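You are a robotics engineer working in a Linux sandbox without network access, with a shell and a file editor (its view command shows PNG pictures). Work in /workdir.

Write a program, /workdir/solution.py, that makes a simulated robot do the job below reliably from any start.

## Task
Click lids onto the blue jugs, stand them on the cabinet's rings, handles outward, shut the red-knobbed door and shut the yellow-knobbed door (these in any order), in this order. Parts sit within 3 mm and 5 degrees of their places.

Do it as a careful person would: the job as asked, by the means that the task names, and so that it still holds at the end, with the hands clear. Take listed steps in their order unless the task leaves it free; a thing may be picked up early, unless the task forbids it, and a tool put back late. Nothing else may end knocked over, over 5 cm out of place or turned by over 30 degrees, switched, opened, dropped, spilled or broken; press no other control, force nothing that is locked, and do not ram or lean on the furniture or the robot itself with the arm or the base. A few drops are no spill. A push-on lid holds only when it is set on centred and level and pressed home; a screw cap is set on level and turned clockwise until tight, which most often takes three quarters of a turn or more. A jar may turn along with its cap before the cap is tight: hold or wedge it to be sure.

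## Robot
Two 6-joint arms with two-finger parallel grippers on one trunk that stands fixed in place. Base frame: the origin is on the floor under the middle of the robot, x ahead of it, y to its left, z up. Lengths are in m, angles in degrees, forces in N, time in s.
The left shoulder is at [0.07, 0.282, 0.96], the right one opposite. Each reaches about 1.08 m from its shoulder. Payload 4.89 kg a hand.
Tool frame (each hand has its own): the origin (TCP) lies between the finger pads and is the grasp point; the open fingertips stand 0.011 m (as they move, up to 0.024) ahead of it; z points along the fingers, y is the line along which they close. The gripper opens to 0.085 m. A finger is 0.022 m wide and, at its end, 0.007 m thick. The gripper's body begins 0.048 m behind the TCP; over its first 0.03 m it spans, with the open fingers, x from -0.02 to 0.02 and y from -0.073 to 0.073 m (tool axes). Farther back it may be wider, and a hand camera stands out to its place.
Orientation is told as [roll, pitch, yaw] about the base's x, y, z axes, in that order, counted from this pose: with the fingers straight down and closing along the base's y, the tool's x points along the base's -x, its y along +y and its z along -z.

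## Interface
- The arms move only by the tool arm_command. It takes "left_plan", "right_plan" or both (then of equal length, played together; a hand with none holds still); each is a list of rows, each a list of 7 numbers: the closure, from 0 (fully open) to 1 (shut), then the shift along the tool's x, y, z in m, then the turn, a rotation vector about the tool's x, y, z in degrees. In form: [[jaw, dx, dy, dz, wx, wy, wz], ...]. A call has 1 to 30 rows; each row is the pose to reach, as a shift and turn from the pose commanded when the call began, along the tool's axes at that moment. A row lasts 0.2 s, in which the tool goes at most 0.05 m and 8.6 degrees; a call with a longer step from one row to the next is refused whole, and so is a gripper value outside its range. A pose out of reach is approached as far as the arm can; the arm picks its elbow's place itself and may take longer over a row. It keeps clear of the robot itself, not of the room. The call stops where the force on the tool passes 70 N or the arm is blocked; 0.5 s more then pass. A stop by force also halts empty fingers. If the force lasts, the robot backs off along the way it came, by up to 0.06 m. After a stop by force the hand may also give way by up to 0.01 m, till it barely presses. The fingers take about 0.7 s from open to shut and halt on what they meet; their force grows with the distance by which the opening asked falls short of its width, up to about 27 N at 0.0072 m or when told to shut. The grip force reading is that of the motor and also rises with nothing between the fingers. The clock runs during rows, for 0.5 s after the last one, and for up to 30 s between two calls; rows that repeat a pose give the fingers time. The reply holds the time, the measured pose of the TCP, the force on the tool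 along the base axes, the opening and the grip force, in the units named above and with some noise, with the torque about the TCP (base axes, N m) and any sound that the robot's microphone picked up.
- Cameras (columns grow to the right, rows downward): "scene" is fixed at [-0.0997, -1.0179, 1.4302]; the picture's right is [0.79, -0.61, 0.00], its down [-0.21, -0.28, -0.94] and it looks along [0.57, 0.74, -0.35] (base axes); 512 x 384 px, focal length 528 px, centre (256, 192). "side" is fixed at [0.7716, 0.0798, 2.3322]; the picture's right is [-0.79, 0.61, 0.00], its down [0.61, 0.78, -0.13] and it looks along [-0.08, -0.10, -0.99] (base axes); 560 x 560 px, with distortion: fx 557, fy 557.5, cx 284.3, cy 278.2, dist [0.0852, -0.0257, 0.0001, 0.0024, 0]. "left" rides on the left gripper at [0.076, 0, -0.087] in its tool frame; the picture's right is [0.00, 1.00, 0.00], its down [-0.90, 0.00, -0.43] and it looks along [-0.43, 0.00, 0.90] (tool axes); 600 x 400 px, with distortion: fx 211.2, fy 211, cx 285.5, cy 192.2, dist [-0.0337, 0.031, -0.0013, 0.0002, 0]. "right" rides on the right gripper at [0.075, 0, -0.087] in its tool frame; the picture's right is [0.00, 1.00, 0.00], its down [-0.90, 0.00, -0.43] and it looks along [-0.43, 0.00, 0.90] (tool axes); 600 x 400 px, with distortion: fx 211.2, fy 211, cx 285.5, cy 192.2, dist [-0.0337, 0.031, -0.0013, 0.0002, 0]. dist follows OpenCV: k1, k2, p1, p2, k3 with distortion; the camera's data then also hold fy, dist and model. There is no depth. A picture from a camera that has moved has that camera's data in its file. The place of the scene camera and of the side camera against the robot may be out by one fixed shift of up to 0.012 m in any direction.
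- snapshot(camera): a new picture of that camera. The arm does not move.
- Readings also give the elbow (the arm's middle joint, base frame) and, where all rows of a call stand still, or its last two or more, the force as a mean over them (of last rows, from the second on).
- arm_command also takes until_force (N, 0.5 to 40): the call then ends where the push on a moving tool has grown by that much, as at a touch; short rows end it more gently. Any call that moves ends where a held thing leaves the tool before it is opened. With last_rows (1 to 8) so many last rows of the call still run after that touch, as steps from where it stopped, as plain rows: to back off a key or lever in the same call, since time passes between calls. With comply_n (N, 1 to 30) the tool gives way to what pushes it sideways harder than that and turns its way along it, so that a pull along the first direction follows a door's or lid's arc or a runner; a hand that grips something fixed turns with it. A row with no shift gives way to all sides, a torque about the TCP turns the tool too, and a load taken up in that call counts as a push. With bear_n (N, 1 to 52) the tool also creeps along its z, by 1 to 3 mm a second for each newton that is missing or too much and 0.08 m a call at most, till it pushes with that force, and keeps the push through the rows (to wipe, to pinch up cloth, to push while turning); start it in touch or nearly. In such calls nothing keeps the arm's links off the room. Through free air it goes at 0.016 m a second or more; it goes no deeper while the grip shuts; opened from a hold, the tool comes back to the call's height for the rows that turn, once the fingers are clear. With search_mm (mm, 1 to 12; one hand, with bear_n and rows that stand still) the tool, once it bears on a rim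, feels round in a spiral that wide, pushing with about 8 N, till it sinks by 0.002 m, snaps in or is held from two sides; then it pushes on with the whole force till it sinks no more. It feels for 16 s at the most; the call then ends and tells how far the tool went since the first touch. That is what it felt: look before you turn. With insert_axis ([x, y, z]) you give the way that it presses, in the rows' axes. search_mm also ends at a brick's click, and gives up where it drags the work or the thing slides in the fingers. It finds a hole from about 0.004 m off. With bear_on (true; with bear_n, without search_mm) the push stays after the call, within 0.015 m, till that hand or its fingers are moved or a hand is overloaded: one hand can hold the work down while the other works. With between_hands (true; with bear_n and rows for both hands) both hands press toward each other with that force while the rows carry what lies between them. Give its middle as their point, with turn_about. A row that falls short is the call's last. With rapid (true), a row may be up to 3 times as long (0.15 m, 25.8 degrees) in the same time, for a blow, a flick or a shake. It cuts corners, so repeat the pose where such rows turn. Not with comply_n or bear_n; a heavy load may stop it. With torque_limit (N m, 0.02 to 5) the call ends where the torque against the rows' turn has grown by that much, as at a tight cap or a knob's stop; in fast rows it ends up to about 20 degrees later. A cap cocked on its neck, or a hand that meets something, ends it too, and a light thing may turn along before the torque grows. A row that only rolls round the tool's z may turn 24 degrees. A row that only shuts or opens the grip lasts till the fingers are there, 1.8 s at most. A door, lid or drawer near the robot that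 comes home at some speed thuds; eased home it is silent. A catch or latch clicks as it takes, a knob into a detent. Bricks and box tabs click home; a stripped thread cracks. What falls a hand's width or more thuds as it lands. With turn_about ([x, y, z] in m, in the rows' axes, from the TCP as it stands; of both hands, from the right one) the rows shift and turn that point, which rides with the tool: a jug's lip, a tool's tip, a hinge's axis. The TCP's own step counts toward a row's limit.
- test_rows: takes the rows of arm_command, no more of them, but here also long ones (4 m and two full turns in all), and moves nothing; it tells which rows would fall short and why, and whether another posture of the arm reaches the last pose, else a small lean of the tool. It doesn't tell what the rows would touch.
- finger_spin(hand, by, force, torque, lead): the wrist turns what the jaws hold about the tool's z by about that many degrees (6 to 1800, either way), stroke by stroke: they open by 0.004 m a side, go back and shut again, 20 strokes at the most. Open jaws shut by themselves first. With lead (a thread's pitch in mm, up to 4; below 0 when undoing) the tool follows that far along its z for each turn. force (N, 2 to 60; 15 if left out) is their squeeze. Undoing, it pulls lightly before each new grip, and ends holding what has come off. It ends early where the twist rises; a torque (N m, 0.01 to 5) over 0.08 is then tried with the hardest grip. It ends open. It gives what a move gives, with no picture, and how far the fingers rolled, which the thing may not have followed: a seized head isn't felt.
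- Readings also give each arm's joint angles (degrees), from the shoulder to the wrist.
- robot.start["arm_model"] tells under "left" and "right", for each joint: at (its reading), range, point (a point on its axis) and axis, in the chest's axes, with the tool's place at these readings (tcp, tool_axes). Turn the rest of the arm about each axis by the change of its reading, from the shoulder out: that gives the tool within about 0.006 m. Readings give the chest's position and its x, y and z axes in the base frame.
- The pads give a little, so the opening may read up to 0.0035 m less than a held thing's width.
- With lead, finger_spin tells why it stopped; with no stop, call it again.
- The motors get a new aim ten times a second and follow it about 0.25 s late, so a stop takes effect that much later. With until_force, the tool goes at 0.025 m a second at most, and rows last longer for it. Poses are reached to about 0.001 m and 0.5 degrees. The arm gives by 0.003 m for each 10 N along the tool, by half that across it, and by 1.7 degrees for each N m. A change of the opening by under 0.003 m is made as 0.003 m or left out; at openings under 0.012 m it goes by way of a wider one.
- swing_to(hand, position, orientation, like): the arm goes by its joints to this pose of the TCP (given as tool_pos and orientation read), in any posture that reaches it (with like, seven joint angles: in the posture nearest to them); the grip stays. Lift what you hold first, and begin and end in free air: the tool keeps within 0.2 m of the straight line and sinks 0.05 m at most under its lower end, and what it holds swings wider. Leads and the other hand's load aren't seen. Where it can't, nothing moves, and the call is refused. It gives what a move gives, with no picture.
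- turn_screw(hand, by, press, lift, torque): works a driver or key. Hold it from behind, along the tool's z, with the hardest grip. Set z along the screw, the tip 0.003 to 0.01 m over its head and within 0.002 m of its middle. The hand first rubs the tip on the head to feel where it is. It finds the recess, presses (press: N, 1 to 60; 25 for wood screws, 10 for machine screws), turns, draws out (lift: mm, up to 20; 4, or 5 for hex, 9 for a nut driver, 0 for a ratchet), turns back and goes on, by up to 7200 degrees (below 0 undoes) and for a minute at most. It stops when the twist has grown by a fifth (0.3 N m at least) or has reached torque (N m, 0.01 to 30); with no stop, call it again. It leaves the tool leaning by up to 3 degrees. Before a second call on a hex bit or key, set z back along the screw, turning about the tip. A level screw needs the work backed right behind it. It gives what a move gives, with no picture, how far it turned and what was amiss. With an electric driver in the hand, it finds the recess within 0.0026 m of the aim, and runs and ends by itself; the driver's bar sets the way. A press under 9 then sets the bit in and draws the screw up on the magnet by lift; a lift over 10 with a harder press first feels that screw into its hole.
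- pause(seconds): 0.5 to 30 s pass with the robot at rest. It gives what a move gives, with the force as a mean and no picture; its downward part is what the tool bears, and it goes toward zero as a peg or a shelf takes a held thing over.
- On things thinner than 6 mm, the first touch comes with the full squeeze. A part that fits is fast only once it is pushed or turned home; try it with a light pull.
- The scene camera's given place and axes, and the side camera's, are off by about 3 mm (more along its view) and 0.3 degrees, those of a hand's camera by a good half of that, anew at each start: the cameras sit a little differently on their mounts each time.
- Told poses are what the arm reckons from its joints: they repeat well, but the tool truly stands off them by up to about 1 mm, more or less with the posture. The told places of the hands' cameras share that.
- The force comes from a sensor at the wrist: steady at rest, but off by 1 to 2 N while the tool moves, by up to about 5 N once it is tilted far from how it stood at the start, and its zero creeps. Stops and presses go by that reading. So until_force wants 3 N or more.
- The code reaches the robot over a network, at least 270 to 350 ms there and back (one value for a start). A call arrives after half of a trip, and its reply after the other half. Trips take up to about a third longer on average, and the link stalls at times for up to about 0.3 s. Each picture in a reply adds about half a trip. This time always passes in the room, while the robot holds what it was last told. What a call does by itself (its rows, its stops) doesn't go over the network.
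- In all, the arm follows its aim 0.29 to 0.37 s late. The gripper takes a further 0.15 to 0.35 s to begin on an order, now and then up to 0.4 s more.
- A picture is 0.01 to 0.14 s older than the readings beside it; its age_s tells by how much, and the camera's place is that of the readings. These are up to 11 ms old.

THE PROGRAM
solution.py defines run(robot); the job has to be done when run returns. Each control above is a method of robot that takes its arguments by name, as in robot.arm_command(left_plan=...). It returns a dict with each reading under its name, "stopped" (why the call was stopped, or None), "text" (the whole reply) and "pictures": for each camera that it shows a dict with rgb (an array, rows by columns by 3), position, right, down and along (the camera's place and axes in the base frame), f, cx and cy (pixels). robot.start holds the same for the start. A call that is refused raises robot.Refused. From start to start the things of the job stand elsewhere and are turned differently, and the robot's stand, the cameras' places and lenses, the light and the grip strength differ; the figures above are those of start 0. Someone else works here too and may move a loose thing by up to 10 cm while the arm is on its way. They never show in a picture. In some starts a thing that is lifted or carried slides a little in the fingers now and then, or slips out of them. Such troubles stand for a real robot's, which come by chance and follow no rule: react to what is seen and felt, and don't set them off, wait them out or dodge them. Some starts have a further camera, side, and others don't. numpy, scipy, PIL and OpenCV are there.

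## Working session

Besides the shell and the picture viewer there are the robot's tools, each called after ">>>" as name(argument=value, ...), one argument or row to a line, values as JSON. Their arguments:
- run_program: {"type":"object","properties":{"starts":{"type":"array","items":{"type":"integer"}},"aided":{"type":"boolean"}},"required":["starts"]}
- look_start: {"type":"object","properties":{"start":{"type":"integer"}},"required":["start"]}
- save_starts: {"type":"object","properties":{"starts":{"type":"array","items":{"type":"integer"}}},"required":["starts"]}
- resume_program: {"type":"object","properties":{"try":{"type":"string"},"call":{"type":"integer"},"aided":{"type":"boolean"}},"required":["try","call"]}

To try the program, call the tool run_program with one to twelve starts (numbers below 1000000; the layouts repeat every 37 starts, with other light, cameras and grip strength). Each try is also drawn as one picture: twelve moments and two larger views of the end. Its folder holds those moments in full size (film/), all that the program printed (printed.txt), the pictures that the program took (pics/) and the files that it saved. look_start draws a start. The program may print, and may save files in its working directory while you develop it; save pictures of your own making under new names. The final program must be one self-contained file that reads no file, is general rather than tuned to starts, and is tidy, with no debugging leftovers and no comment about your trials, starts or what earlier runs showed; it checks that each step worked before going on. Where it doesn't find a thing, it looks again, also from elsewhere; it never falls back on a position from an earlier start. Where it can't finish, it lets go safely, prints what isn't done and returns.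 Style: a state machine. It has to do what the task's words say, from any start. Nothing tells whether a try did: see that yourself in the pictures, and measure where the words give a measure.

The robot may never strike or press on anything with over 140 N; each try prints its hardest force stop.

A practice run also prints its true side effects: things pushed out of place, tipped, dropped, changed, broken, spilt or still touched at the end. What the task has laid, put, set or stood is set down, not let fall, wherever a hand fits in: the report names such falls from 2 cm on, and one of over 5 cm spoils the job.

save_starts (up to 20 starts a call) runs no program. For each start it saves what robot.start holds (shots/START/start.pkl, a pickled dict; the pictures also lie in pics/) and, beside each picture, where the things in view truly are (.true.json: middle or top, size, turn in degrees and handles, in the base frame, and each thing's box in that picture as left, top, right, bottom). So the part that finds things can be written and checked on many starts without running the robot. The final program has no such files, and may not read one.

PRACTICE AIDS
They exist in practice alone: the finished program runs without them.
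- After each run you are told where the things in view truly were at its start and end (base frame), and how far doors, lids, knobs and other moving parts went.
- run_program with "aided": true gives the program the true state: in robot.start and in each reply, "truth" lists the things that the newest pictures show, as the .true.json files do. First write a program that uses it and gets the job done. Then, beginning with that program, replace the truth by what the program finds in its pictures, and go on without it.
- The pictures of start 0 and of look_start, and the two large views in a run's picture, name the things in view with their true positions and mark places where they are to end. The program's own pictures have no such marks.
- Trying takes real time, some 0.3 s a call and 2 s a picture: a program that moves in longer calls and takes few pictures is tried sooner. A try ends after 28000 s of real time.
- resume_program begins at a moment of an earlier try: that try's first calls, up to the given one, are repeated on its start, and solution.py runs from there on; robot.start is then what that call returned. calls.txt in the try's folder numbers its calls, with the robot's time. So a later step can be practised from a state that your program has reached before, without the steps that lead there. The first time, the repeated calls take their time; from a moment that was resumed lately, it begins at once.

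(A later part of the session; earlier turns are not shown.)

```bash
cd /workdir/dev; cat p7_job.py
```

```text
# ------------------------------------------------------------------------------- the state machine


class Job:
    """Each state is a method that returns the next state; any Trouble leads to recover."""

    MOST_TROUBLES = 16
    MOST_MOVES = 36
    MOST_STUCK = 7
    SEEN = 0.33  # the least support of a fit that counts as seeing the thing
    GONE = 0.25
    AJAR = 6.0
    CENTRED = 0.0013
    AREAS = ((0.08, -0.11), (0.30, 0.05), (0.45, -0.05), (0.6, 0.03))
    SEAT_OFFSETS = np.r_[np.zeros((1, 3)), circle(0.0016, 0.0, 6)[[0, 3, 1, 4, 2, 5]]]

    def __init__(self, robot):
        readings = dict(robot.start)
        chest = shift(*readings['chest position'])
        chest[:3, :3] = np.transpose(readings['chest axes'])
        self.hands = [Hand(robot, side, readings, chest) for side in ('left', 'right')]
        self.scene = Scene()
        self.planner = Planner(self.scene, self.hands, trunk_solids(chest, [hand.kinematics for hand in self.hands]))
        self.move = None
        self.calibrated = False
        self.shut = set()
        self.tries = Counter()

    def run(self):
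        state = self.find_cabinet
        while state is not None:
            try:
                state = state()
            except Trouble as trouble:
                print(f'{state.__name__}: {trouble}')
                self.tries['trouble'] += 1
                state = self.recover if self.tries['trouble'] < self.MOST_TROUBLES else self.finish

    # ----- steps that several states share

    def reach(self, hand, goal):
        """Parks the other hand and takes this one to the goal; False if there is no way to it."""
        for other in self.hands:
            if other is not hand and not other.parked:
                if not other.follow(self.planner.route(other, other.park)):
                    raise Trouble(f'the {other.side} arm has no way out')
        return hand.follow(self.planner.route(hand, goal))

    def travel(self, hand, goal):
        if not self.reach(hand, goal):
            raise Trouble(f'there is no way for the {hand.side} arm')

    def look(self, hand):
        """A new view, in which the things that are not being handled have to be where they were."""
        view = hand.look()
        handled = () if self.move is None else (self.move.thing, self.move.onto)
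        arms = [solid for other in self.hands if other is not hand for solid in other.kinematics.solids(other.pose)]
        for thing in self.scene.lids + [jug for jug in self.scene.jugs if not jug.placed]:
            near = np.linalg.norm(thing.middle - view.camera[:3, 3]) < 0.5
            if thing not in handled and near and view.sees(thing.middle + circle(0.02, 0.0, 4)).all():
                found = fit_resting([view], thing, self.scene.screens((thing,)) + arms, NEAR)
                if found.count > 50 and found.support < self.GONE:
                    thing.missed = True
                    raise Trouble(f'a {thing.name} nearby has left its place')
        return view

    def look_from(self, hand, poses):
        """The view from the first of the poses that the hand gets to, in a list; empty if it gets to none."""
        with contextlib.suppress(Shortfall):
            if not any(self.reach(hand, pose) for pose in poses[:4]):
                return []
        return [self.look(hand)]

    def close_looks(self, thing):
        """Views of a thing from near by and from two sides, by the hand that is nearer to it."""
        hand = min(self.hands, key=lambda hand: np.linalg.norm(hand.kinematics.base - thing.middle))
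        away = heading_of(thing.middle - hand.kinematics.base)
        return [view for side in (50.0, -50.0) for view in self.look_from(hand, self.planner.viewpoints(
            hand, thing.middle + circle(0.045, 0.0, 8), 0.3, 20.0, away + side, without=(thing,)))]

    def locate(self, thing, views):
        """Measures where a resting thing is; the newest view has to show it."""
        screens = self.scene.screens((thing,))
        before, thing.pose = thing.pose, fit_again(views, thing, screens).pose
        if fit_resting(views[-1:], thing, screens, NARROW).support < self.SEEN:
            thing.pose, thing.missed = before, True
            raise Trouble(f'a {thing.name} is not where it was')

    def read_doors(self, views):
        for colour in DOOR_SIDE:
            angle = door_angle(views, self.scene, colour)
            if angle is not None and (angle > self.AJAR or colour not in self.shut):
                self.scene.doors[colour] = angle
                self.shut.discard(colour)

    def check_hold(self):
        """Measures how the load lies in the fingers; returns the view."""
        hand, thing, grasp = self.move.hand, self.move.thing, self.move.grasp
        if hand.width < grasp.width - 0.006:
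            raise Trouble('the fingers are empty')
        view = self.look(hand)
        found = fit_held(view, thing, self.scene.screens((thing,)))
        if found.support < self.SEEN:
            raise Trouble('the load is not seen in the fingers')
        thing.pose, hand.held = found.pose, inverse(hand.pose) @ found.pose
        distance, angle = gap(grasp.tool, inverse(hand.held))
        has_to_fit = self.move.onto is not None or self.scene.inside(self.move.target[:3, 3])
        if has_to_fit and max(distance / 0.009, angle / 10.0) > 1.0 + 0.5 * thing.failures[hand, grasp.kind]:
            raise Trouble(f'the {thing.name} has shifted in the fingers and needs a new grip')
        return view

    def true_grasp(self):
        return replace(self.move.grasp, tool=inverse(self.move.hand.held))

    def lower(self, pose):
        """Lets the load down toward a pose until it is borne; returns how far above the pose that is."""
        hand = self.move.hand
        hand.go(hand.holding(shift(z=0.012) @ pose), 0.08, tolerance=0.0006)
        hand.feel(hand.holding(shift(z=-0.007) @ pose), 3.5, 0.0012)
        return hand.load.pose[2, 3] - pose[2, 3]

    def let_go(self):
        """Opens the fingers and draws the hand back."""
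        hand = self.move.hand
        hand.load = None
        hand.grip(self.move.grasp.opening)
        hand.go(hand.aim @ shift(z=-Planner.WAY_IN), 0.1)

    def doors_in_the_way(self):
        return [colour for colour, angle in self.scene.doors.items() if self.scene.free_swing(colour) > angle + 10.0]

    def swing_door(self, colour, angle):
        """Pushes a door round with shut fingertips; returns the hand and whether it was stopped on the way."""
        for hand, poses in self.planner.door_sweeps(colour, angle)[:6]:
            hand.grip(0.0)
            if self.reach(hand, shift(z=0.06) @ poses[0]):
                if hand.feel(poses[0], 5.0) > 0.008:
                    raise Trouble(f'the fingers met something beside the {colour}-knobbed door')
                return hand, hand.send(poses[1:], until_force=12.0)
        raise Trouble(f'the {colour}-knobbed door is out of reach')

    def check_door(self, hand, colour):
        """Takes a look at a door's knob to see how the door stands."""
        knob = apply(self.scene.door_frame(colour), KNOB) + circle(0.02, 0.0, 4)
        self.read_doors(self.look_from(hand, self.planner.viewpoints(
            hand, knob, 0.27, 28.0, heading_of(self.scene.cabinet[:3, 1]), hand.aim, (colour,))))

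    def leave_door_at(self, colour, angle):
        hand, touched = self.swing_door(colour, angle)
        hand.go(shift(z=0.06) @ hand.aim, 0.1)
        self.scene.doors[colour] = angle
        self.shut.discard(colour)
        self.check_door(hand, colour)
        if touched or abs(self.scene.doors[colour] - angle) > 8.0:
            raise Trouble(f'the {colour}-knobbed door did not swing as far as it should')

    def ring_as_seen(self, view):
        """The pose of the jug on the ring that it is bound for, by the rings that a view shows."""
        return cabinet_as_seen([view], self.scene) @ inverse(self.scene.cabinet) @ self.move.target

    def on_ring(self, jug):
        """Whether a jug is to be left as it stands: squarely on a ring, or near it after many tries."""
        off = inverse(self.scene.nearest_ring(jug)) @ jug.pose
        distance, angle = np.hypot(*off[:2, 3]), abs(heading_of(off[:3, 0]))
        if distance < 0.004 and angle < 4.5:
            return True
        if jug.failures['ring'] < 3 or distance > 0.012 or angle > 15.0:
            return False
        print(f'A jug seems to stand {1000 * distance:.0f} mm and {angle:.0f} degrees off its place.')
        return True

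    # ----- states

    def find_cabinet(self):
        for heading, lean in ((-15.0, 28.0), (15.0, 20.0), (-45.0, 20.0), (-15.0, 40.0)):
            views = []
            for hand in self.hands:
                hand.grip(0.0)
                pose = hand_pose((0.52, 0.24 * hand.outward, 1.2), heading * hand.outward, lean)
                views += self.look_from(hand, [pose])
            self.scene.cabinet = find_cabinet(views) if views else None
            if self.scene.cabinet is not None:
                self.read_doors(views)
                return self.survey
        return self.finish

    def survey(self):
        """Looks over the table from above, from further sides as long as a jug or a lid is missing."""
        scene, views = self.scene, []
        remembered = scene.jugs + scene.lids
        scene.jugs, scene.lids, scene.surveyed = [], [], False
        rings = np.concatenate([apply(scene.ring(index), circle(0.045, 0.0, 6)) for index in range(JUG_COUNT)])
        inward = heading_of(scene.cabinet[:3, 1])
        for swing, tilt, spread in ((0.0, 34.0, 1.0), (60.0, 20.0, 1.15), (-60.0, 45.0, 0.85)):
            for hand in self.hands:
                hand.grip(0.0)
                sights = [] if self.calibrated else [(rings, 0.47, 64.0, inward), (rings, 0.42, 34.0, 70.0),
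                                                     (rings, 0.42, 34.0, -70.0)]
                for x, y in self.AREAS:
                    area = np.r_[circle(0.07, 0.02, 6), circle(0.07, 0.1, 6)] + (-hand.outward * spread * x, y, 0.0)
                    sights.append((apply(scene.cabinet, area), 0.43, tilt, inward + swing))
                for sight in sights:
                    views += self.look_from(hand, self.planner.viewpoints(hand, *sight))
            if not self.calibrated:
                self.calibrated = calibrate(views, scene, self.hands).support > self.SEEN
            self.read_doors(views)
            doubtful = take_stock(views, scene, remembered)
            if doubtful:
                views += [view for thing in doubtful for view in self.close_looks(thing)]
                take_stock(views, scene, remembered)
            if len(scene.jugs) >= JUG_COUNT and len(scene.lids) >= sum(not jug.clicked for jug in scene.jugs):
                break
        scene.surveyed, cabinet = True, cabinet_as_seen(views, scene)
        if gap(cabinet, scene.cabinet)[0] > 0.002:
            scene.cabinet = cabinet
        return self.choose

    def choose(self):
        if sum(jug.placed for jug in self.scene.jugs) == JUG_COUNT:
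            return self.inspect
        self.move = None
        if self.doors_in_the_way() and self.tries['open'] < 4:
            return self.open_door
        self.tries['move'] += 1
        if self.tries['move'] > self.MOST_MOVES:
            return self.finish
        self.move = self.planner.next_move()
        if self.move is None:
            self.tries['stuck'] += 1
            if self.tries['stuck'] > self.MOST_STUCK:
                return self.finish
            if self.tries['stuck'] % 3 != 1:
                self.move = self.planner.clearing_move()
        if self.move is None:
            raise Trouble('no move is left that would help')
        return self.approach if self.move.door is None else self.make_way

    def make_way(self):
        """Swings a door away from the thing that is to be taken."""
        self.leave_door_at(*self.move.door)
        return self.approach

    def approach(self):
        """Finds the thing anew, from above and then from where the fingers start in."""
        hand, thing, grasp = self.move.hand, self.move.thing, self.move.grasp
        back = grasp.tool @ shift(z=-Planner.WAY_IN)
        hand.grip(grasp.opening)
        views = self.look_from(hand, self.planner.viewpoints(
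            hand, thing.middle + circle(0.045, 0.0, 8), 0.27, 14.0, near=thing.pose @ back, without=(thing,)))
        if views:
            self.locate(thing, views)
        self.travel(hand, thing.pose @ back)
        self.locate(thing, views + [self.look(hand)])
        hand.go(thing.pose @ back, 0.1)
        return self.take

    def take(self):
        hand, thing, grasp = self.move.hand, self.move.thing, self.move.grasp
        expected = thing.pose
        short = hand.feel(expected @ grasp.tool, 6.0)
        askew = short > 0.008
        if askew and (isinstance(thing, Jug) or short > 0.025):
            raise Trouble('the fingers met something on their way in')
        if askew:
            expected = hand.pose @ inverse(grasp.tool)
        else:
            self.locate(thing, [self.look(hand)])
            if gap(thing.pose, expected)[0] > 0.006:
                raise Trouble('the thing has moved from between the fingers')
        thing.pose = expected
        hand.grip(0.0)
        if grasp.kind == 'tab' and hand.width > (TAB_WIDTH + TAB_LENGTH) / 2:
            self.let_go()
            thing.turn_tab(90.0)
            return self.choose
        if abs(hand.width - grasp.width) > 0.006:
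            raise Trouble('the fingers did not close on the thing')
        hand.load, hand.held = thing, inverse(hand.pose) @ expected
        thing.left.append(expected)
        for pose in self.planner.way_out(expected):
            hand.go(hand.holding(pose), 0.07)
        if askew:
            raise Trouble('the lid lay askew and needs a new grip')
        self.check_hold()
        return self.carry

    def carry(self):
        hand, thing, target, onto = self.move.hand, self.move.thing, self.move.target, self.move.onto
        self.travel(hand, hand.holding(self.planner.way_out(target)[-1]))
        self.check_hold()
        if self.planner.prices(hand, thing, [self.true_grasp()], target, (onto,))[0, 0] == np.inf:
            raise Trouble('the load has swung too far in the fingers')
        if onto is not None:
            return self.seat_lid
        return self.shelve if self.scene.inside(target[:3, 3]) else self.set_down

    def set_down(self):
        hand, thing = self.move.hand, self.move.thing
        self.lower(self.move.target)
        self.let_go()
        thing.pose = self.move.target
        self.locate(thing, [self.look(hand)])
        return self.choose

    def seat_lid(self):
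        """Finds the jug's mouth past the lid and lets the lid down into it, a little aside where it meets the rim."""
        hand, jug, heading = self.move.hand, self.move.onto, heading_of(self.move.target[:3, 0])
        jug.failures[hand, 'seat'] += 1

        def over_seat(height, aside=(0.0, 0.0, 0.0)):
            return hand.holding(standing(*jug.pose[:3, 3] + (LID_SEAT + height) * Z, heading) @ shift(*aside))

        mouth_points = apply(jug.pose, circle(JUG_RIM_RADIUS, JUG_HEIGHT, 16))
        views = self.look_from(hand, self.planner.past_load(self.check_hold(), mouth_points))
        if views:
            self.locate(jug, views)
        self.travel(hand, over_seat(Planner.SEAT_LIFT))
        self.locate(jug, views + [self.check_hold()])
        if not self.scene.steady(jug):
            raise Trouble('the jug stands too near an edge')
        for aside in self.SEAT_OFFSETS:
            hand.go(over_seat(0.026, aside), 0.05, tolerance=0.0007)
            if hand.feel(over_seat(-0.004, aside), 4.0, 0.0015) < 0.015:
                return self.press_lid
        hand.go(over_seat(Planner.SEAT_LIFT), 0.06)
        raise Trouble("the lid does not go into the jug's mouth")

    def press_lid(self):
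        """Presses the lid home; without a snap, a lift tells whether it holds."""
        hand, lid, jug = self.move.hand, self.move.thing, self.move.onto
        snapped = hand.press_down('snap', 36.0)
        seated = hand.aim
        lidded = replace(jug, tab=wrap(heading_of(lid.pose[:3, 0]) - heading_of(jug.pose[:3, 0])))
        if not snapped:
            hand.go(shift(z=Planner.SEAT_LIFT) @ seated, 0.06)
            views, screens = [self.look(hand)], self.scene.screens((jug,))
            lifted = replace(lidded, pose=shift(z=Planner.SEAT_LIFT) @ jug.pose)
            if fit_resting(views, jug, screens).support > fit_resting(views, lifted, screens).support:
                raise Trouble('the lid has not clicked on')
            hand.feel(seated, 4.0, 0.002)
        jug.tab, jug.clicked = lidded.tab, True
        self.scene.lids.remove(lid)
        self.let_go()
        self.locate(jug, [self.look(hand)])
        return self.choose

    def shelve(self):
        """Takes the jug into the cabinet and stands it on its ring as the camera sees that."""
        hand = self.move.hand
        raised, outside = self.planner.way_out(self.move.target)
        hand.go(hand.holding(outside), 0.08)
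        if hand.feel(hand.holding(raised), 6.0) > 0.008:
            raise Trouble('the jug met something on its way into the cabinet')
        if self.lower(self.ring_as_seen(self.check_hold())) > 0.008:
            raise Trouble('the jug does not come down onto its ring')
        hand.load = None
        self.tries['slide'] = 0
        return self.centre

    def centre(self):
        """Frees the jug to see how its foot stands in the ring, and slides it until it is in the middle."""
        hand, jug = self.move.hand, self.move.thing
        hand.grip(self.move.grasp.opening)
        view = self.look(hand)
        ring = self.ring_as_seen(view)
        offset = foot_offset(view, ring)
        if offset is not None and np.hypot(*offset) > self.CENTRED and self.tries['slide'] < 5:
            self.tries['slide'] += 1
            hand.grip(0.0)
            hand.feel(shift(*-ring[:3, :2] @ offset) @ hand.aim, 8.0, 0.001)
            return self.centre
        self.let_go()
        jug.pose = ring
        self.locate(jug, [self.look(hand)])
        if offset is not None and gap(jug.pose, ring)[0] < 0.007:
            jug.pose[:3, 3] = apply(self.move.target, (*offset, 0.0))
        jug.failures['ring'] += 1
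        jug.placed = self.on_ring(jug)
        return self.choose if gap(ring, self.move.target)[0] < 0.005 else self.survey

    def inspect(self):
        """Makes sure from above, before the doors are shut, that every jug stands on its ring."""
        scene, views = self.scene, []
        self.move = None
        tops = np.concatenate([apply(jug.pose, [(r, 0.0, JUG_HEIGHT) for r in (-0.04, 0.08)]) for jug in scene.jugs])
        for hand in self.hands:
            hand.grip(0.0)
            views += self.look_from(hand, self.planner.viewpoints(hand, tops, 0.28, 0.0, without=scene.jugs))
        for jug in scene.jugs if views else ():
            self.locate(jug, views)
            jug.placed = self.on_ring(jug)
        return self.shut_door if all(jug.placed for jug in scene.jugs) else self.choose

    def open_door(self):
        """Pushes the doors that have swung into the way back open."""
        self.tries['open'] += 1
        for colour in self.doors_in_the_way():
            self.leave_door_at(colour, self.scene.free_swing(colour))
        return self.choose

    def shut_door(self):
        """Eases the next door shut with the fingertips, until they feel it home."""
        scene = self.scene
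        colour = next((colour for colour in DOOR_SIDE if colour not in self.shut), None)
        if colour is None:
            return self.finish
        hand, touched = self.swing_door(colour, 0.0)
        outward = scene.door_frame(colour, 0.0)[:3, 1]
        if not touched:
            hand.feel(shift(*-0.014 * outward) @ hand.aim, 5.0, 0.0015)
        fingers = finger_spheres(0.0)
        ajar = clearance_of(apply(hand.pose[None], fingers[:, :3]), fingers[:, 3], scene.door_solids(colour, 0.0))[0]
        hand.go(shift(*0.02 * outward) @ hand.aim, 0.06)
        hand.go(shift(z=0.06) @ hand.aim, 0.1)
        if ajar > 0.004:
            raise Trouble(f'the {colour}-knobbed door did not go home')
        scene.doors[colour] = 0.0
        self.shut.add(colour)
        self.check_door(hand, colour)
        if colour not in self.shut:
            raise Trouble(f'the {colour}-knobbed door has come open again')
        return self.shut_door

    def put_away(self):
        """Sets the load down at the nearest free place, or straight below where there is no way to one."""
        hand = self.move.hand
        self.back_off(hand)
        refuges = self.planner.refuges(hand, self.true_grasp())
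        refuge = next(itertools.islice(refuges, self.tries['refuge'], None), None)
        self.tries['refuge'] += 1
        if refuge is None:
            if hand.feel(shift(z=-0.45) @ hand.aim, 4.0) < 0.005:
                raise Trouble('there is nothing to set the load on')
        else:
            *inner, outer = self.planner.way_out(refuge)
            self.travel(hand, hand.holding(outer))
            for pose in inner:
                hand.feel(hand.holding(pose), 6.0)
            self.lower(refuge)
            hand.load.pose = refuge
        hand.load.missed = refuge is None
        self.let_go()

    def free_hands(self):
        """Sets down what a hand still holds and takes both hands out of the work."""
        if self.move is not None:
            hand = self.move.hand
            if hand.load is not None and hand.width > self.move.grasp.width - 0.006:
                self.put_away()
            elif hand.load is not None:
                hand.load.missed, hand.load = True, None
            hand.grip(self.move.grasp.opening)
        self.tries['refuge'] = 0
        for hand in self.hands:
            if not hand.parked:
                self.back_off(hand)
        self.travel(self.hands[0], self.hands[0].park)

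    def back_off(self, hand):
        for _ in range(4):
            pose = self.planner.way_back(hand)
            if pose is None:
                break
            hand.feel(pose, 10.0)

    def recover(self):
        if self.scene.cabinet is None:
            return self.find_cabinet
        if self.move is not None:
            self.move.thing.failures[self.move.hand, self.move.grasp.kind] += 1
        self.free_hands()
        self.move = None
        return self.survey

    def finish(self):
        """Leaves the hands empty and clear, and tells what is not done."""
        try:
            if self.scene.cabinet is not None:
                self.free_hands()
        except Trouble as trouble:
            print(f'the hands are not clear: {trouble}')
        jugs = self.scene.jugs
        for count, what in ((sum(jug.clicked for jug in jugs), 'without a lid'),
                            (sum(jug.placed for jug in jugs), 'not on a ring')):
            if count < JUG_COUNT:
                print(f'Not done: {JUG_COUNT - count} of {JUG_COUNT} jugs {what}.')
        for colour in DOOR_SIDE:
            if colour not in self.shut:
                print(f'Not done: the {colour}-knobbed door is not shut.')


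def run(robot):
    Job(robot).run()
```

```bash
cd /workdir/dev; cat p4_hands.py; cat dlib.py tstock.py
```

```text
# -------------------------------------------------------------------------------- driving the arms


class Trouble(Exception):
    """A step did not work out."""


class Shortfall(Trouble):
    """An arm came only part of the way to a pose."""


class Hand:
    """One arm with its gripper and camera: sends poses as rows and keeps the newest readings."""

    ROWS = 30

    def __init__(self, robot, side, readings, chest):
        self.robot, self.side, self.readings = robot, side, readings
        self.kinematics = Kinematics(robot.start['arm_model'][side], chest)
        self.outward = np.sign(self.kinematics.base[1])
        self.park = hand_pose(self.kinematics.base + [0.36, 0.14 * self.outward, 0.24], 15.0 * self.outward)
        self.eye = apply(inverse(self.pose), robot.start['pictures'][side]['position'])
        self.mount = np.eye(4)  # how the camera stands off its told pose
        self.aim = self.pose
        self.opening = FULL_OPENING
        self.heard = ''
        self.load = None
        self.held = None  # the load's pose in the tool's frame

    @property
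    def pose(self):
        pose = shift(*self.readings[self.side + '_tool_pos'])
        angles = self.readings[self.side + '_orientation']
        pose[:3, :3] = Rotation.from_euler('xyz', angles, degrees=True).as_matrix()
        return pose @ FINGERS_DOWN

    @property
    def parked(self):
        return gap(self.pose, self.park)[0] < 0.01

    @property
    def width(self):
        return self.readings[self.side + '_gripper_width']

    @property
    def force(self):
        return np.array(self.readings[self.side + '_ft_force'])

    def holding(self, pose):
        """The tool's pose that brings the load to a pose."""
        return pose @ inverse(self.held)

    def look(self):
        return View(self.robot.snapshot(camera=self.side)['pictures'][self.side], self)

    def send(self, poses, **options):
        """Plays the poses as the rows of one call; returns why it stopped early, if it did."""
        steps = inverse(self.aim) @ np.array(poses)
        turns = Rotation.from_matrix(steps[:, :3, :3]).as_rotvec(degrees=True)
        closure = np.full(len(steps), np.clip(1.0 - self.opening / FULL_OPENING, 0.0, 1.0))
        plan = {self.side + '_plan': np.c_[closure, steps[:, :3, 3], turns].tolist()}
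        try:
            reply = self.robot.arm_command(**plan, **options)
        except self.robot.Refused as refusal:
            raise Trouble(f'the {self.side} arm refused a move: {refusal}') from refusal
        self.readings.update(reply)
        self.heard = ' '.join(line for line in reply['text'].splitlines() if line.startswith('heard'))
        self.aim = self.pose if reply['stopped'] or 'out of reach' in reply['text'] else poses[-1]
        if self.load is not None:
            self.load.pose = self.pose @ self.held
            if 'left the tool' in (reply['stopped'] or ''):
                raise Trouble(f'the {self.load.name} has slipped out of the fingers')
        return reply['stopped']

    def go(self, goal, speed=0.2, tolerance=0.002):
        """Moves straight through free air, easing in and out."""
        for _ in range(3):
            distance, angle = gap(self.aim, goal)
            rows = max(7.5 * distance / speed, angle / 5.3 * max(1.0, 0.12 / speed), 2.0)
            calls = int(np.ceil(rows / (self.ROWS - 1)))
            parts = np.linspace(0.0, 1.0, int(np.ceil(rows / calls)) + 1)[1:]
            for end in along(self.aim, goal, np.arange(1, calls + 1) / calls):
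                stopped = self.send([*along(self.aim, end, parts ** 2 * (3.0 - 2.0 * parts)), end])
                if stopped:
                    raise Trouble(f'the {self.side} arm was stopped: {stopped}')
            distance, angle = gap(self.pose, goal)
            if distance < tolerance and angle < 1.0:
                return
            self.aim = self.pose
        if distance > 0.005 or angle > 3.0:
            raise Shortfall(f'the {self.side} arm fell short of a pose')

    def follow(self, way):
        """Goes through the way points; False if there are none."""
        for pose in way or ():
            self.go(pose, 0.22 if self.load is None else 0.15)
        return bool(way)

    def feel(self, goal, force, step=0.005):
        """Moves straight and slowly until it meets that much force; returns the way that is left."""
        line = between(self.aim, goal, step, 1.0)
        for first in range(0, len(line), self.ROWS):
            if self.send(line[first:first + self.ROWS], until_force=force):
                break
        return gap(self.pose, goal)[0]

    def grip(self, opening):
        if opening != self.opening:
            self.opening = opening
            self.send([self.aim])

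    def press_down(self, sound, limit):
        """Pushes down in small steps up to a force; True if the sound was heard."""
        start = self.aim
        self.send([start] * 2)
        slack = self.force[2]
        for depth in np.arange(0.003, 0.03, 0.003):
            stopped = self.send([shift(z=-depth) @ start] * 3)
            if stopped or sound in self.heard or self.force[2] - slack > limit:
                break
        heard = sound in self.heard
        self.go(shift(z=min(self.pose[2, 3] - start[2, 3], 0.0)) @ start, 0.06)
        return heard
from rlib import *
def truth_lid(t):
    c = np.array(t['centre'])
    if t['tilt'] < 1: return Lid(standing(*c[:2], c[2] - 0.023, t['yaw'] + 90))
    up = unit(np.array(t['handles'][0]) - c); h=heading_of(up); P=turn(Z,h)@turn(Y,t['tilt'])
    return Lid(shift(*c)@P@shift(z=-0.023))
def episodes(run):
    """after each drop: (views, truth lids, scene)"""
    D=load_run(run); groups=[]; last=None
    for n,d in D.items():
        st=d['state'] in ('survey','close')
        if st and not last: groups.append([])
        if st: groups[-1].append(d)
        last=st
    for g in groups[1:]:
        T=[]
        for d in g:
            for t in d['truth']:
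                if t['name']=='blue lid' and t['centre'][2]>0.6 and all(np.linalg.norm(np.subtract(t['centre'],u['centre']))>0.01 for u in T): T.append(t)
        yield g,T
RUNS=sorted(r.split('/')[-1] for r in glob.glob('/workdir/runs/027*'))
RUNS8=sorted(r.split('/')[-1] for r in glob.glob('/workdir/runs/028*'))
def merged(g,name):
    T=[]
    for d in g[::-1]:
        for t in d['truth']:
            if t['name']==name and t['centre'][2]>0.6 and all(np.linalg.norm(np.subtract(t['centre'],u['centre']))>0.012 for u in T): T.append(t)
    return T
def truth_things(g):
    L=merged(g,'blue lid'); jugs=[]
    for t in merged(g,'small blue jug'):
        c=np.array(t['centre']); h=np.array(t['handles'][0])
        l=next((l for l in L if abs(np.linalg.norm(l['centre']-c)-0.0795)<0.003 and abs(l['tilt']-t['tilt'])<2),None)
        if l is None: jugs.append(Jug(truth_jug(t))); continue
        L.remove(l); A=np.array([[0.0178,0,0.0735],[0.0805,0,0.093],[0,0,0.151]]); B=np.array([c,h,l['centre']])
        R=Rotation.align_vectors(B-B.mean(0),A-A.mean(0))[0].as_matrix(); P=np.eye(4); P[:3,:3]=R; P[:3,3]=B.mean(0)-R@A.mean(0)
        if t['tilt']<1: P=standing(*P[:3,3],heading_of(P[:3,0]))
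        jugs.append(Jug(P,0.0,True))
    return jugs,[truth_lid(l) for l in L]
def groups_of(run):
    D=load_run(run); groups=[]; last=None
    for n,d in D.items():
        st=d['state'] in ('survey','close')
        if st and not last: groups.append([])
        if st: groups[-1].append(d)
        last=st
    return groups
def true_doors(g): return {c:[t['now'] for d in g for t in d['truth'] if t['name']==c+'-knobbed door'][-1] for c in DOOR_SIDE}
from dlib import *
def cases(runs):
    for run in runs:
        D=load_run(run); ns=list(D); seen=[]
        for k,g in enumerate(groups_of(run)):
            if not k: continue
            jugs,lids=truth_things(g); odd=[t for t in jugs+lids if tilt_of(t.pose)>2 or (0.74<t.pose[2,3]<0.8)]
            new=[t for t in odd if all(np.linalg.norm(t.middle-s)>0.005 for s in seen)]; seen+=[t.middle for t in odd]
            if not new and len(jugs)==3 and len(lids)+sum(j.lidded for j in jugs)==3: continue
            before=D[ns[ns.index(g[0]['n'])-1]]; S,th=scene_of(before); S.doors=true_doors(g)
            if th is not None: th.missed=True
            yield run,k,g,S,jugs+lids,new
def report(S,truth):
    out=[]; used=set(); good=True
    for t in S.jugs+S.lids:
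        c=[u for u in truth if type(u)==type(t)]
        m=min(c,key=lambda u:np.linalg.norm(u.middle-t.middle),default=None); d=np.linalg.norm(m.middle-t.middle)*1000 if m else 999
        if d>=30 or m in used: out.append('FALSE %s%s t%.0f'%(t.name,S.local(t.middle).round(2),tilt_of(t.pose))); good=False; continue
        used.add(m); a=np.degrees(np.arccos(min(1,m.pose[:3,2]@t.pose[:3,2]))) if isinstance(t,Lid) else gap(m.pose,t.pose)[1]
        bad=d>6 or a>8 or (isinstance(t,Jug) and t.lidded!=m.lidded); good&=not bad
        if bad or tilt_of(m.pose)>2 or 0.74<m.pose[2,3]<0.8: out.append('%s%s t%.0f d%.1f a%.0f'%('BAD '*int(bad),t.name,tilt_of(m.pose),d,a))
    miss=[m for m in truth if m not in used]
    return good and not miss,' | '.join(out)+''.join(' MISSING %s%s t%.0f'%(m.name,S.local(m.middle).round(2),tilt_of(m.pose)) for m in miss)
if __name__=='__main__':
    runs=[r for r in RUNS+RUNS8 if len(sys.argv)<3 or r[-2:] in sys.argv[2:]]
    for run,k,g,S,truth,new in cases(runs[int(sys.argv[1])::2] if sys.argv[1]!='a' else runs):
        V=[view_of(run,d) for d in g]; rem=S.jugs+S.lids; t=time.time(); take_stock(V,S,rem); ok,txt=report(S,truth)
        print('ok ' if ok else 'BAD',run[-2:],k,len(V),'%.0fs'%(time.time()-t),txt,flush=True)
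```

```bash
cd /workdir/dev; cat mk.sh dev.sh devh.sh; cat devlog.py hook.py; ./mk.sh p[1-7]_*.py; python -c "
import ast,sys
s=open('/workdir/solution.py').read(); ast.parse(s); print(len(s.splitlines()), max(map(len,s.splitlines())))"; python -m pyflakes /workdir/solution.py 2>&1 | head
```

```text
#!/bin/bash
cd /workdir/dev; cat "$@" > /workdir/solution.py; python3 -m py_compile /workdir/solution.py
#!/bin/bash
cd /workdir/dev; ./mk.sh p[1-7]_*.py devlog.py
#!/bin/bash
cd /workdir/dev; ./mk.sh p[1-7]_*.py devlog.py hook.py


# ---- DEV LOGGING
import pickle, time, sys, traceback, copy
np.set_printoptions(precision=1, suppress=True, linewidth=200)
LOG = open('log.txt', 'w'); REC = []; CALLS = [0]; JOB = [None]; T0 = time.time()
def log(*a): print(*a, file=LOG, flush=True)
def short(t): return 'touch' if t and 'as much as was asked' in t else t
class Proxy:
    def __init__(s, robot): s.r = robot; s.start = robot.start; s.Refused = robot.Refused; s.truth = None; s.time = 0
    def arm_command(s, **k):
        rep = s.r.arm_command(**k); CALLS[0] += 1; s.time = rep['time']
        side = 'left' if 'left_plan' in k else 'right'
        h = [l for l in rep['text'].splitlines() if l.startswith('heard')]
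        if rep['stopped'] or h: log('      #%d %s stop=%r F=%s w=%.4f %s' % (CALLS[0], side[0], short(rep["stopped"]), np.array(rep[side + '_ft_force']), rep[side + '_gripper_width'], h), np.array(rep[side + '_tool_pos']) * 1000 if short(rep['stopped']) not in (None, 'touch') else '')
        return rep
    def snapshot(s, **k):
        rep = s.r.snapshot(**k); CALLS[0] += 1; s.truth = rep.get('truth'); s.pic = dict(rep['pictures'][k['camera']]); s.pic.pop('rgb'); return rep
def plain(t): return dict(kind=type(t).__name__, pose=t.pose.copy(), tab=getattr(t, 'tab', None), clicked=getattr(t, 'clicked', None), id=id(t))
_look = Hand.look
def look(hand):
    v = _look(hand); v.n = CALLS[0]; v.truth = hand.robot.truth; S = JOB[0].scene
    REC.append(dict(n=v.n, pic=hand.robot.pic, side=hand.side, tool=hand.pose, width=hand.width, mount=hand.mount.copy(), truth=v.truth, state=JOB[0].now,
                    cabinet=S.cabinet, doors=dict(S.doors), things=[plain(t) for t in S.jugs + S.lids], load=id(hand.load), thing=id(JOB[0].move.thing) if JOB[0].move else None,
                    kind=JOB[0].move.grasp.kind if JOB[0].move else None))
    pickle.dump(REC, open('dump.pkl', 'wb'))
    return v
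Hand.look = look
def err(thing, T, pose=None):
    if not T: return ''
    pose = thing.pose if pose is None else pose
    isjug = isinstance(thing, Jug); c = apply(pose, [0.0178, 0, 0.0735] if isjug else [0, 0, 0.023])
    C = [t for t in T if t['name'] == ('small blue jug' if isjug else 'blue lid')]
    if not C: return 'not in truth'
    t = min(C, key=lambda t: np.linalg.norm(t['centre'] - c))
    return 'err %s %s dyaw %.0f tilt %s/%.0f' % (((c - t['centre']) * 1000), ((apply(pose, [0.0805, 0, 0.093]) - t['handles'][0]) * 1000) if isjug else '',
        wrap(2 * (heading_of(pose[:3, 1]) - t['yaw'])) / 2, t['tilt'], tilt_of(pose))
_locate = Job.locate
def locate(s, thing, views):
    before = thing.pose; scr = s.scene.screens((thing,)); f = fit_again(views, thing, scr); g = fit_resting(views[-1:], replace(thing, pose=f.pose), scr, NARROW)
    log('    locate #%d %s n%d sup %.2f/%.2f cnt %d moved %s %.1fdeg' % (views[-1].n, type(thing).__name__, len(views), f.support, g.support, g.count, (f.pose - before)[:3, 3] * 1000, gap(f.pose, before)[1]), err(thing, views[-1].truth, f.pose))
    _locate(s, thing, views)
Job.locate = locate
_fit_held = fit_held
def fit_held(view, thing, screens):
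    f = _fit_held(view, thing, screens)
    log('    held #%d %s sup %.2f cnt %d w %.4f Fz %.1f moved %s %.1fdeg' % (view.n, type(thing).__name__, f.support, f.count, view.hand.width, view.hand.force[2], (f.pose - thing.pose)[:3, 3] * 1000, gap(f.pose, thing.pose)[1]), err(thing, view.truth, f.pose))
    return f
_ring = cabinet_as_seen
def cabinet_as_seen(views, scene):
    c = scene.cabinet; r = _ring(views, scene); log('    cabinet seen off', (inverse(c) @ r)[:3, 3] * 1000); return r
_foot = foot_offset
def foot_offset(view, ring):
    r = _foot(view, ring); T = [t for t in view.truth or [] if t['name'] == 'blue lid']
    log('    foot #%d' % view.n, None if r is None else r * 1000, 'true', min([apply(inverse(ring), t['centre'])[:2] * 1000 for t in T], key=np.linalg.norm) if T else ''); return r
_on = Job.on_ring
def on_ring(s, jug):
    o = inverse(s.scene.nearest_ring(jug)) @ jug.pose; r = _on(s, jug); log('    off ring', o[:3, 3] * 1000, '%.1fdeg' % heading_of(o[:3, 0]), r); return r
Job.on_ring = on_ring
_door = door_angle
def door_angle(views, scene, colour):
    r = _door(views, scene, colour); log('    door', colour, r, [t['now'] for t in (views[-1].truth or []) if colour in t['name'] and 'now' in t] if views else ''); return r
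_lower = Job.lower
def lower(s, pose):
    r = _lower(s, pose); log('    lowered to %.1f' % (r * 1000)); return r
Job.lower = lower
_feel = Hand.feel
def feel(h, goal, force, step=0.005):
    r = _feel(h, goal, force, step)
    if r > 0.002: log('    feel left %.1f' % (r * 1000))
    return r
Hand.feel = feel
_stock = take_stock
def take_stock(views, scene, remembered):
    R = _stock(views, scene, remembered); T = [t for v in views for t in (v.truth or [])]
    log('  stock from %d views; doors %s cabinet %s %.1f' % (len(views), scene.doors, scene.cabinet[:3, 3] * 1000, heading_of(scene.cabinet[:3, 0])), [(t['pivot'], t['now']) for t in {t['name']: t for t in T if 'door' in t['name']}.values()])
    for t in scene.jugs + scene.lids: log('    ', type(t).__name__, scene.local(t.pose[:3, 3]) * 1000, 'kept' * (t in remembered), getattr(t, 'tab', ''), getattr(t, 'clicked', ''), 'DOUBT' * (t in R), err(t, T))
    return R
def desc(S, m):
    t = m.target; l = S.local(t[:3, 3]); tool = m.thing.pose @ m.grasp.tool; f = S.local(m.thing.pose[:3, 3])
    return '%s %s %s %.0f>%.0f (%.2f,%.2f)>(%.2f,%.2f) %s c%.1f' % (m.hand.side, type(m.thing).__name__, m.grasp.kind, 180 - tilt_of(tool), 180 - tilt_of(t @ m.grasp.tool), f[0], f[1], l[0], l[1], 'lie' * int(tilt_of(t) > 30), m.cost)
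def wrap_state(name):
    f = getattr(Job, name)
    def g(s):
        s.now = name; log('%s #%d t=%.0f real=%.0f' % (name.upper() if name == 'approach' else ' ' + name, CALLS[0], s.hands[0].robot.time, time.time() - T0), desc(s.scene, s.move) if name == 'approach' else '')
        if time.time() - T0 > CAP and name != 'finish': log('TIME CAP'); return s.finish
        try: return f(s)
        except Trouble as e: log('TROUBLE', name, e); raise
    g.__name__ = name; setattr(Job, name, g)
for _n in 'find_cabinet survey choose approach take carry set_down seat_lid press_lid shelve centre inspect make_way open_door shut_door recover finish'.split(): wrap_state(_n)
CAP = 2600; Job.MOST_TROUBLES = 10
def run(robot):
    JOB[0] = Job(Proxy(robot))
    try: JOB[0].run()
    except Exception: log('CRASH', traceback.format_exc()); raise
    log('END', dict(JOB[0].tries), 'real=%.0f' % (time.time() - T0))


# ---- DEV HOOK: a forced drop on one long carry
DROP = dict(done=False)
_follow = Hand.follow
def follow(hand, way):
    job = JOB[0]
    if 'rng' not in DROP:
        DROP['rng'] = rng = np.random.default_rng(int(np.sum(hand.robot.start['pictures']['left']['rgb'][::7, ::7].astype(np.int64))) + SALT)
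        DROP['kind'] = rng.choice(KINDS); DROP['skip'] = int(rng.integers(2)); log('HOOK', DROP['kind'], DROP['skip'])
    if way and job.now == 'carry' and not DROP['done'] and hand.load is not None:
        kind = 'lid' if isinstance(hand.load, Lid) else 'jug'
        pts = [hand.aim] + list(way); seg = np.array([gap(a, b)[0] for a, b in zip(pts, pts[1:])])
        if kind == DROP['kind'] and seg.sum() > 0.3:
            DROP['skip'] -= 1
            if DROP['skip'] < 0:
                DROP['done'] = True
                at = DROP['rng'].uniform(0.08, 0.85) * seg.sum(); k = int(np.searchsorted(np.cumsum(seg), at))
                for p in way[:k]: hand.go(p, 0.15)
                part = 1 - (np.cumsum(seg)[k] - at) / seg[k]
                line = between(pts[k], pts[k + 1], 0.022, 4.0); m = int(part * len(line))
                if m > 22: hand.go(line[m - 8], 0.15); line = line[m - 7:]; m = 7
                line = line[:m + 4]; steps = inverse(hand.aim) @ line
                rows = np.c_[np.where(np.arange(len(line)) >= m - 1, 0.0 if job.move.grasp.kind == 'body' else 0.55, 1.0), steps[:, :3, 3], Rotation.from_matrix(steps[:, :3, :3]).as_rotvec(degrees=True)]
                rep = hand.robot.arm_command(**{hand.side + '_plan': rows.tolist()}); hand.readings.update(rep); hand.aim = hand.pose
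                hand.load.pose = line[min(m, len(line) - 1)] @ hand.held
                log('FORCED DROP at', job.scene.local(hand.load.pose[:3, 3]) * 1000, job.move.grasp.kind)
                hand.opening = 0.04; hand.grip(0.0); hand.load.missed = True; hand.load = None
                raise Trouble('forced drop')
    return _follow(hand, way)
Hand.follow = follow
SALT = 0; KINDS = ['jug', 'jug', 'jug', 'lid']
2238 120
python3.13: No module named pyflakes
```

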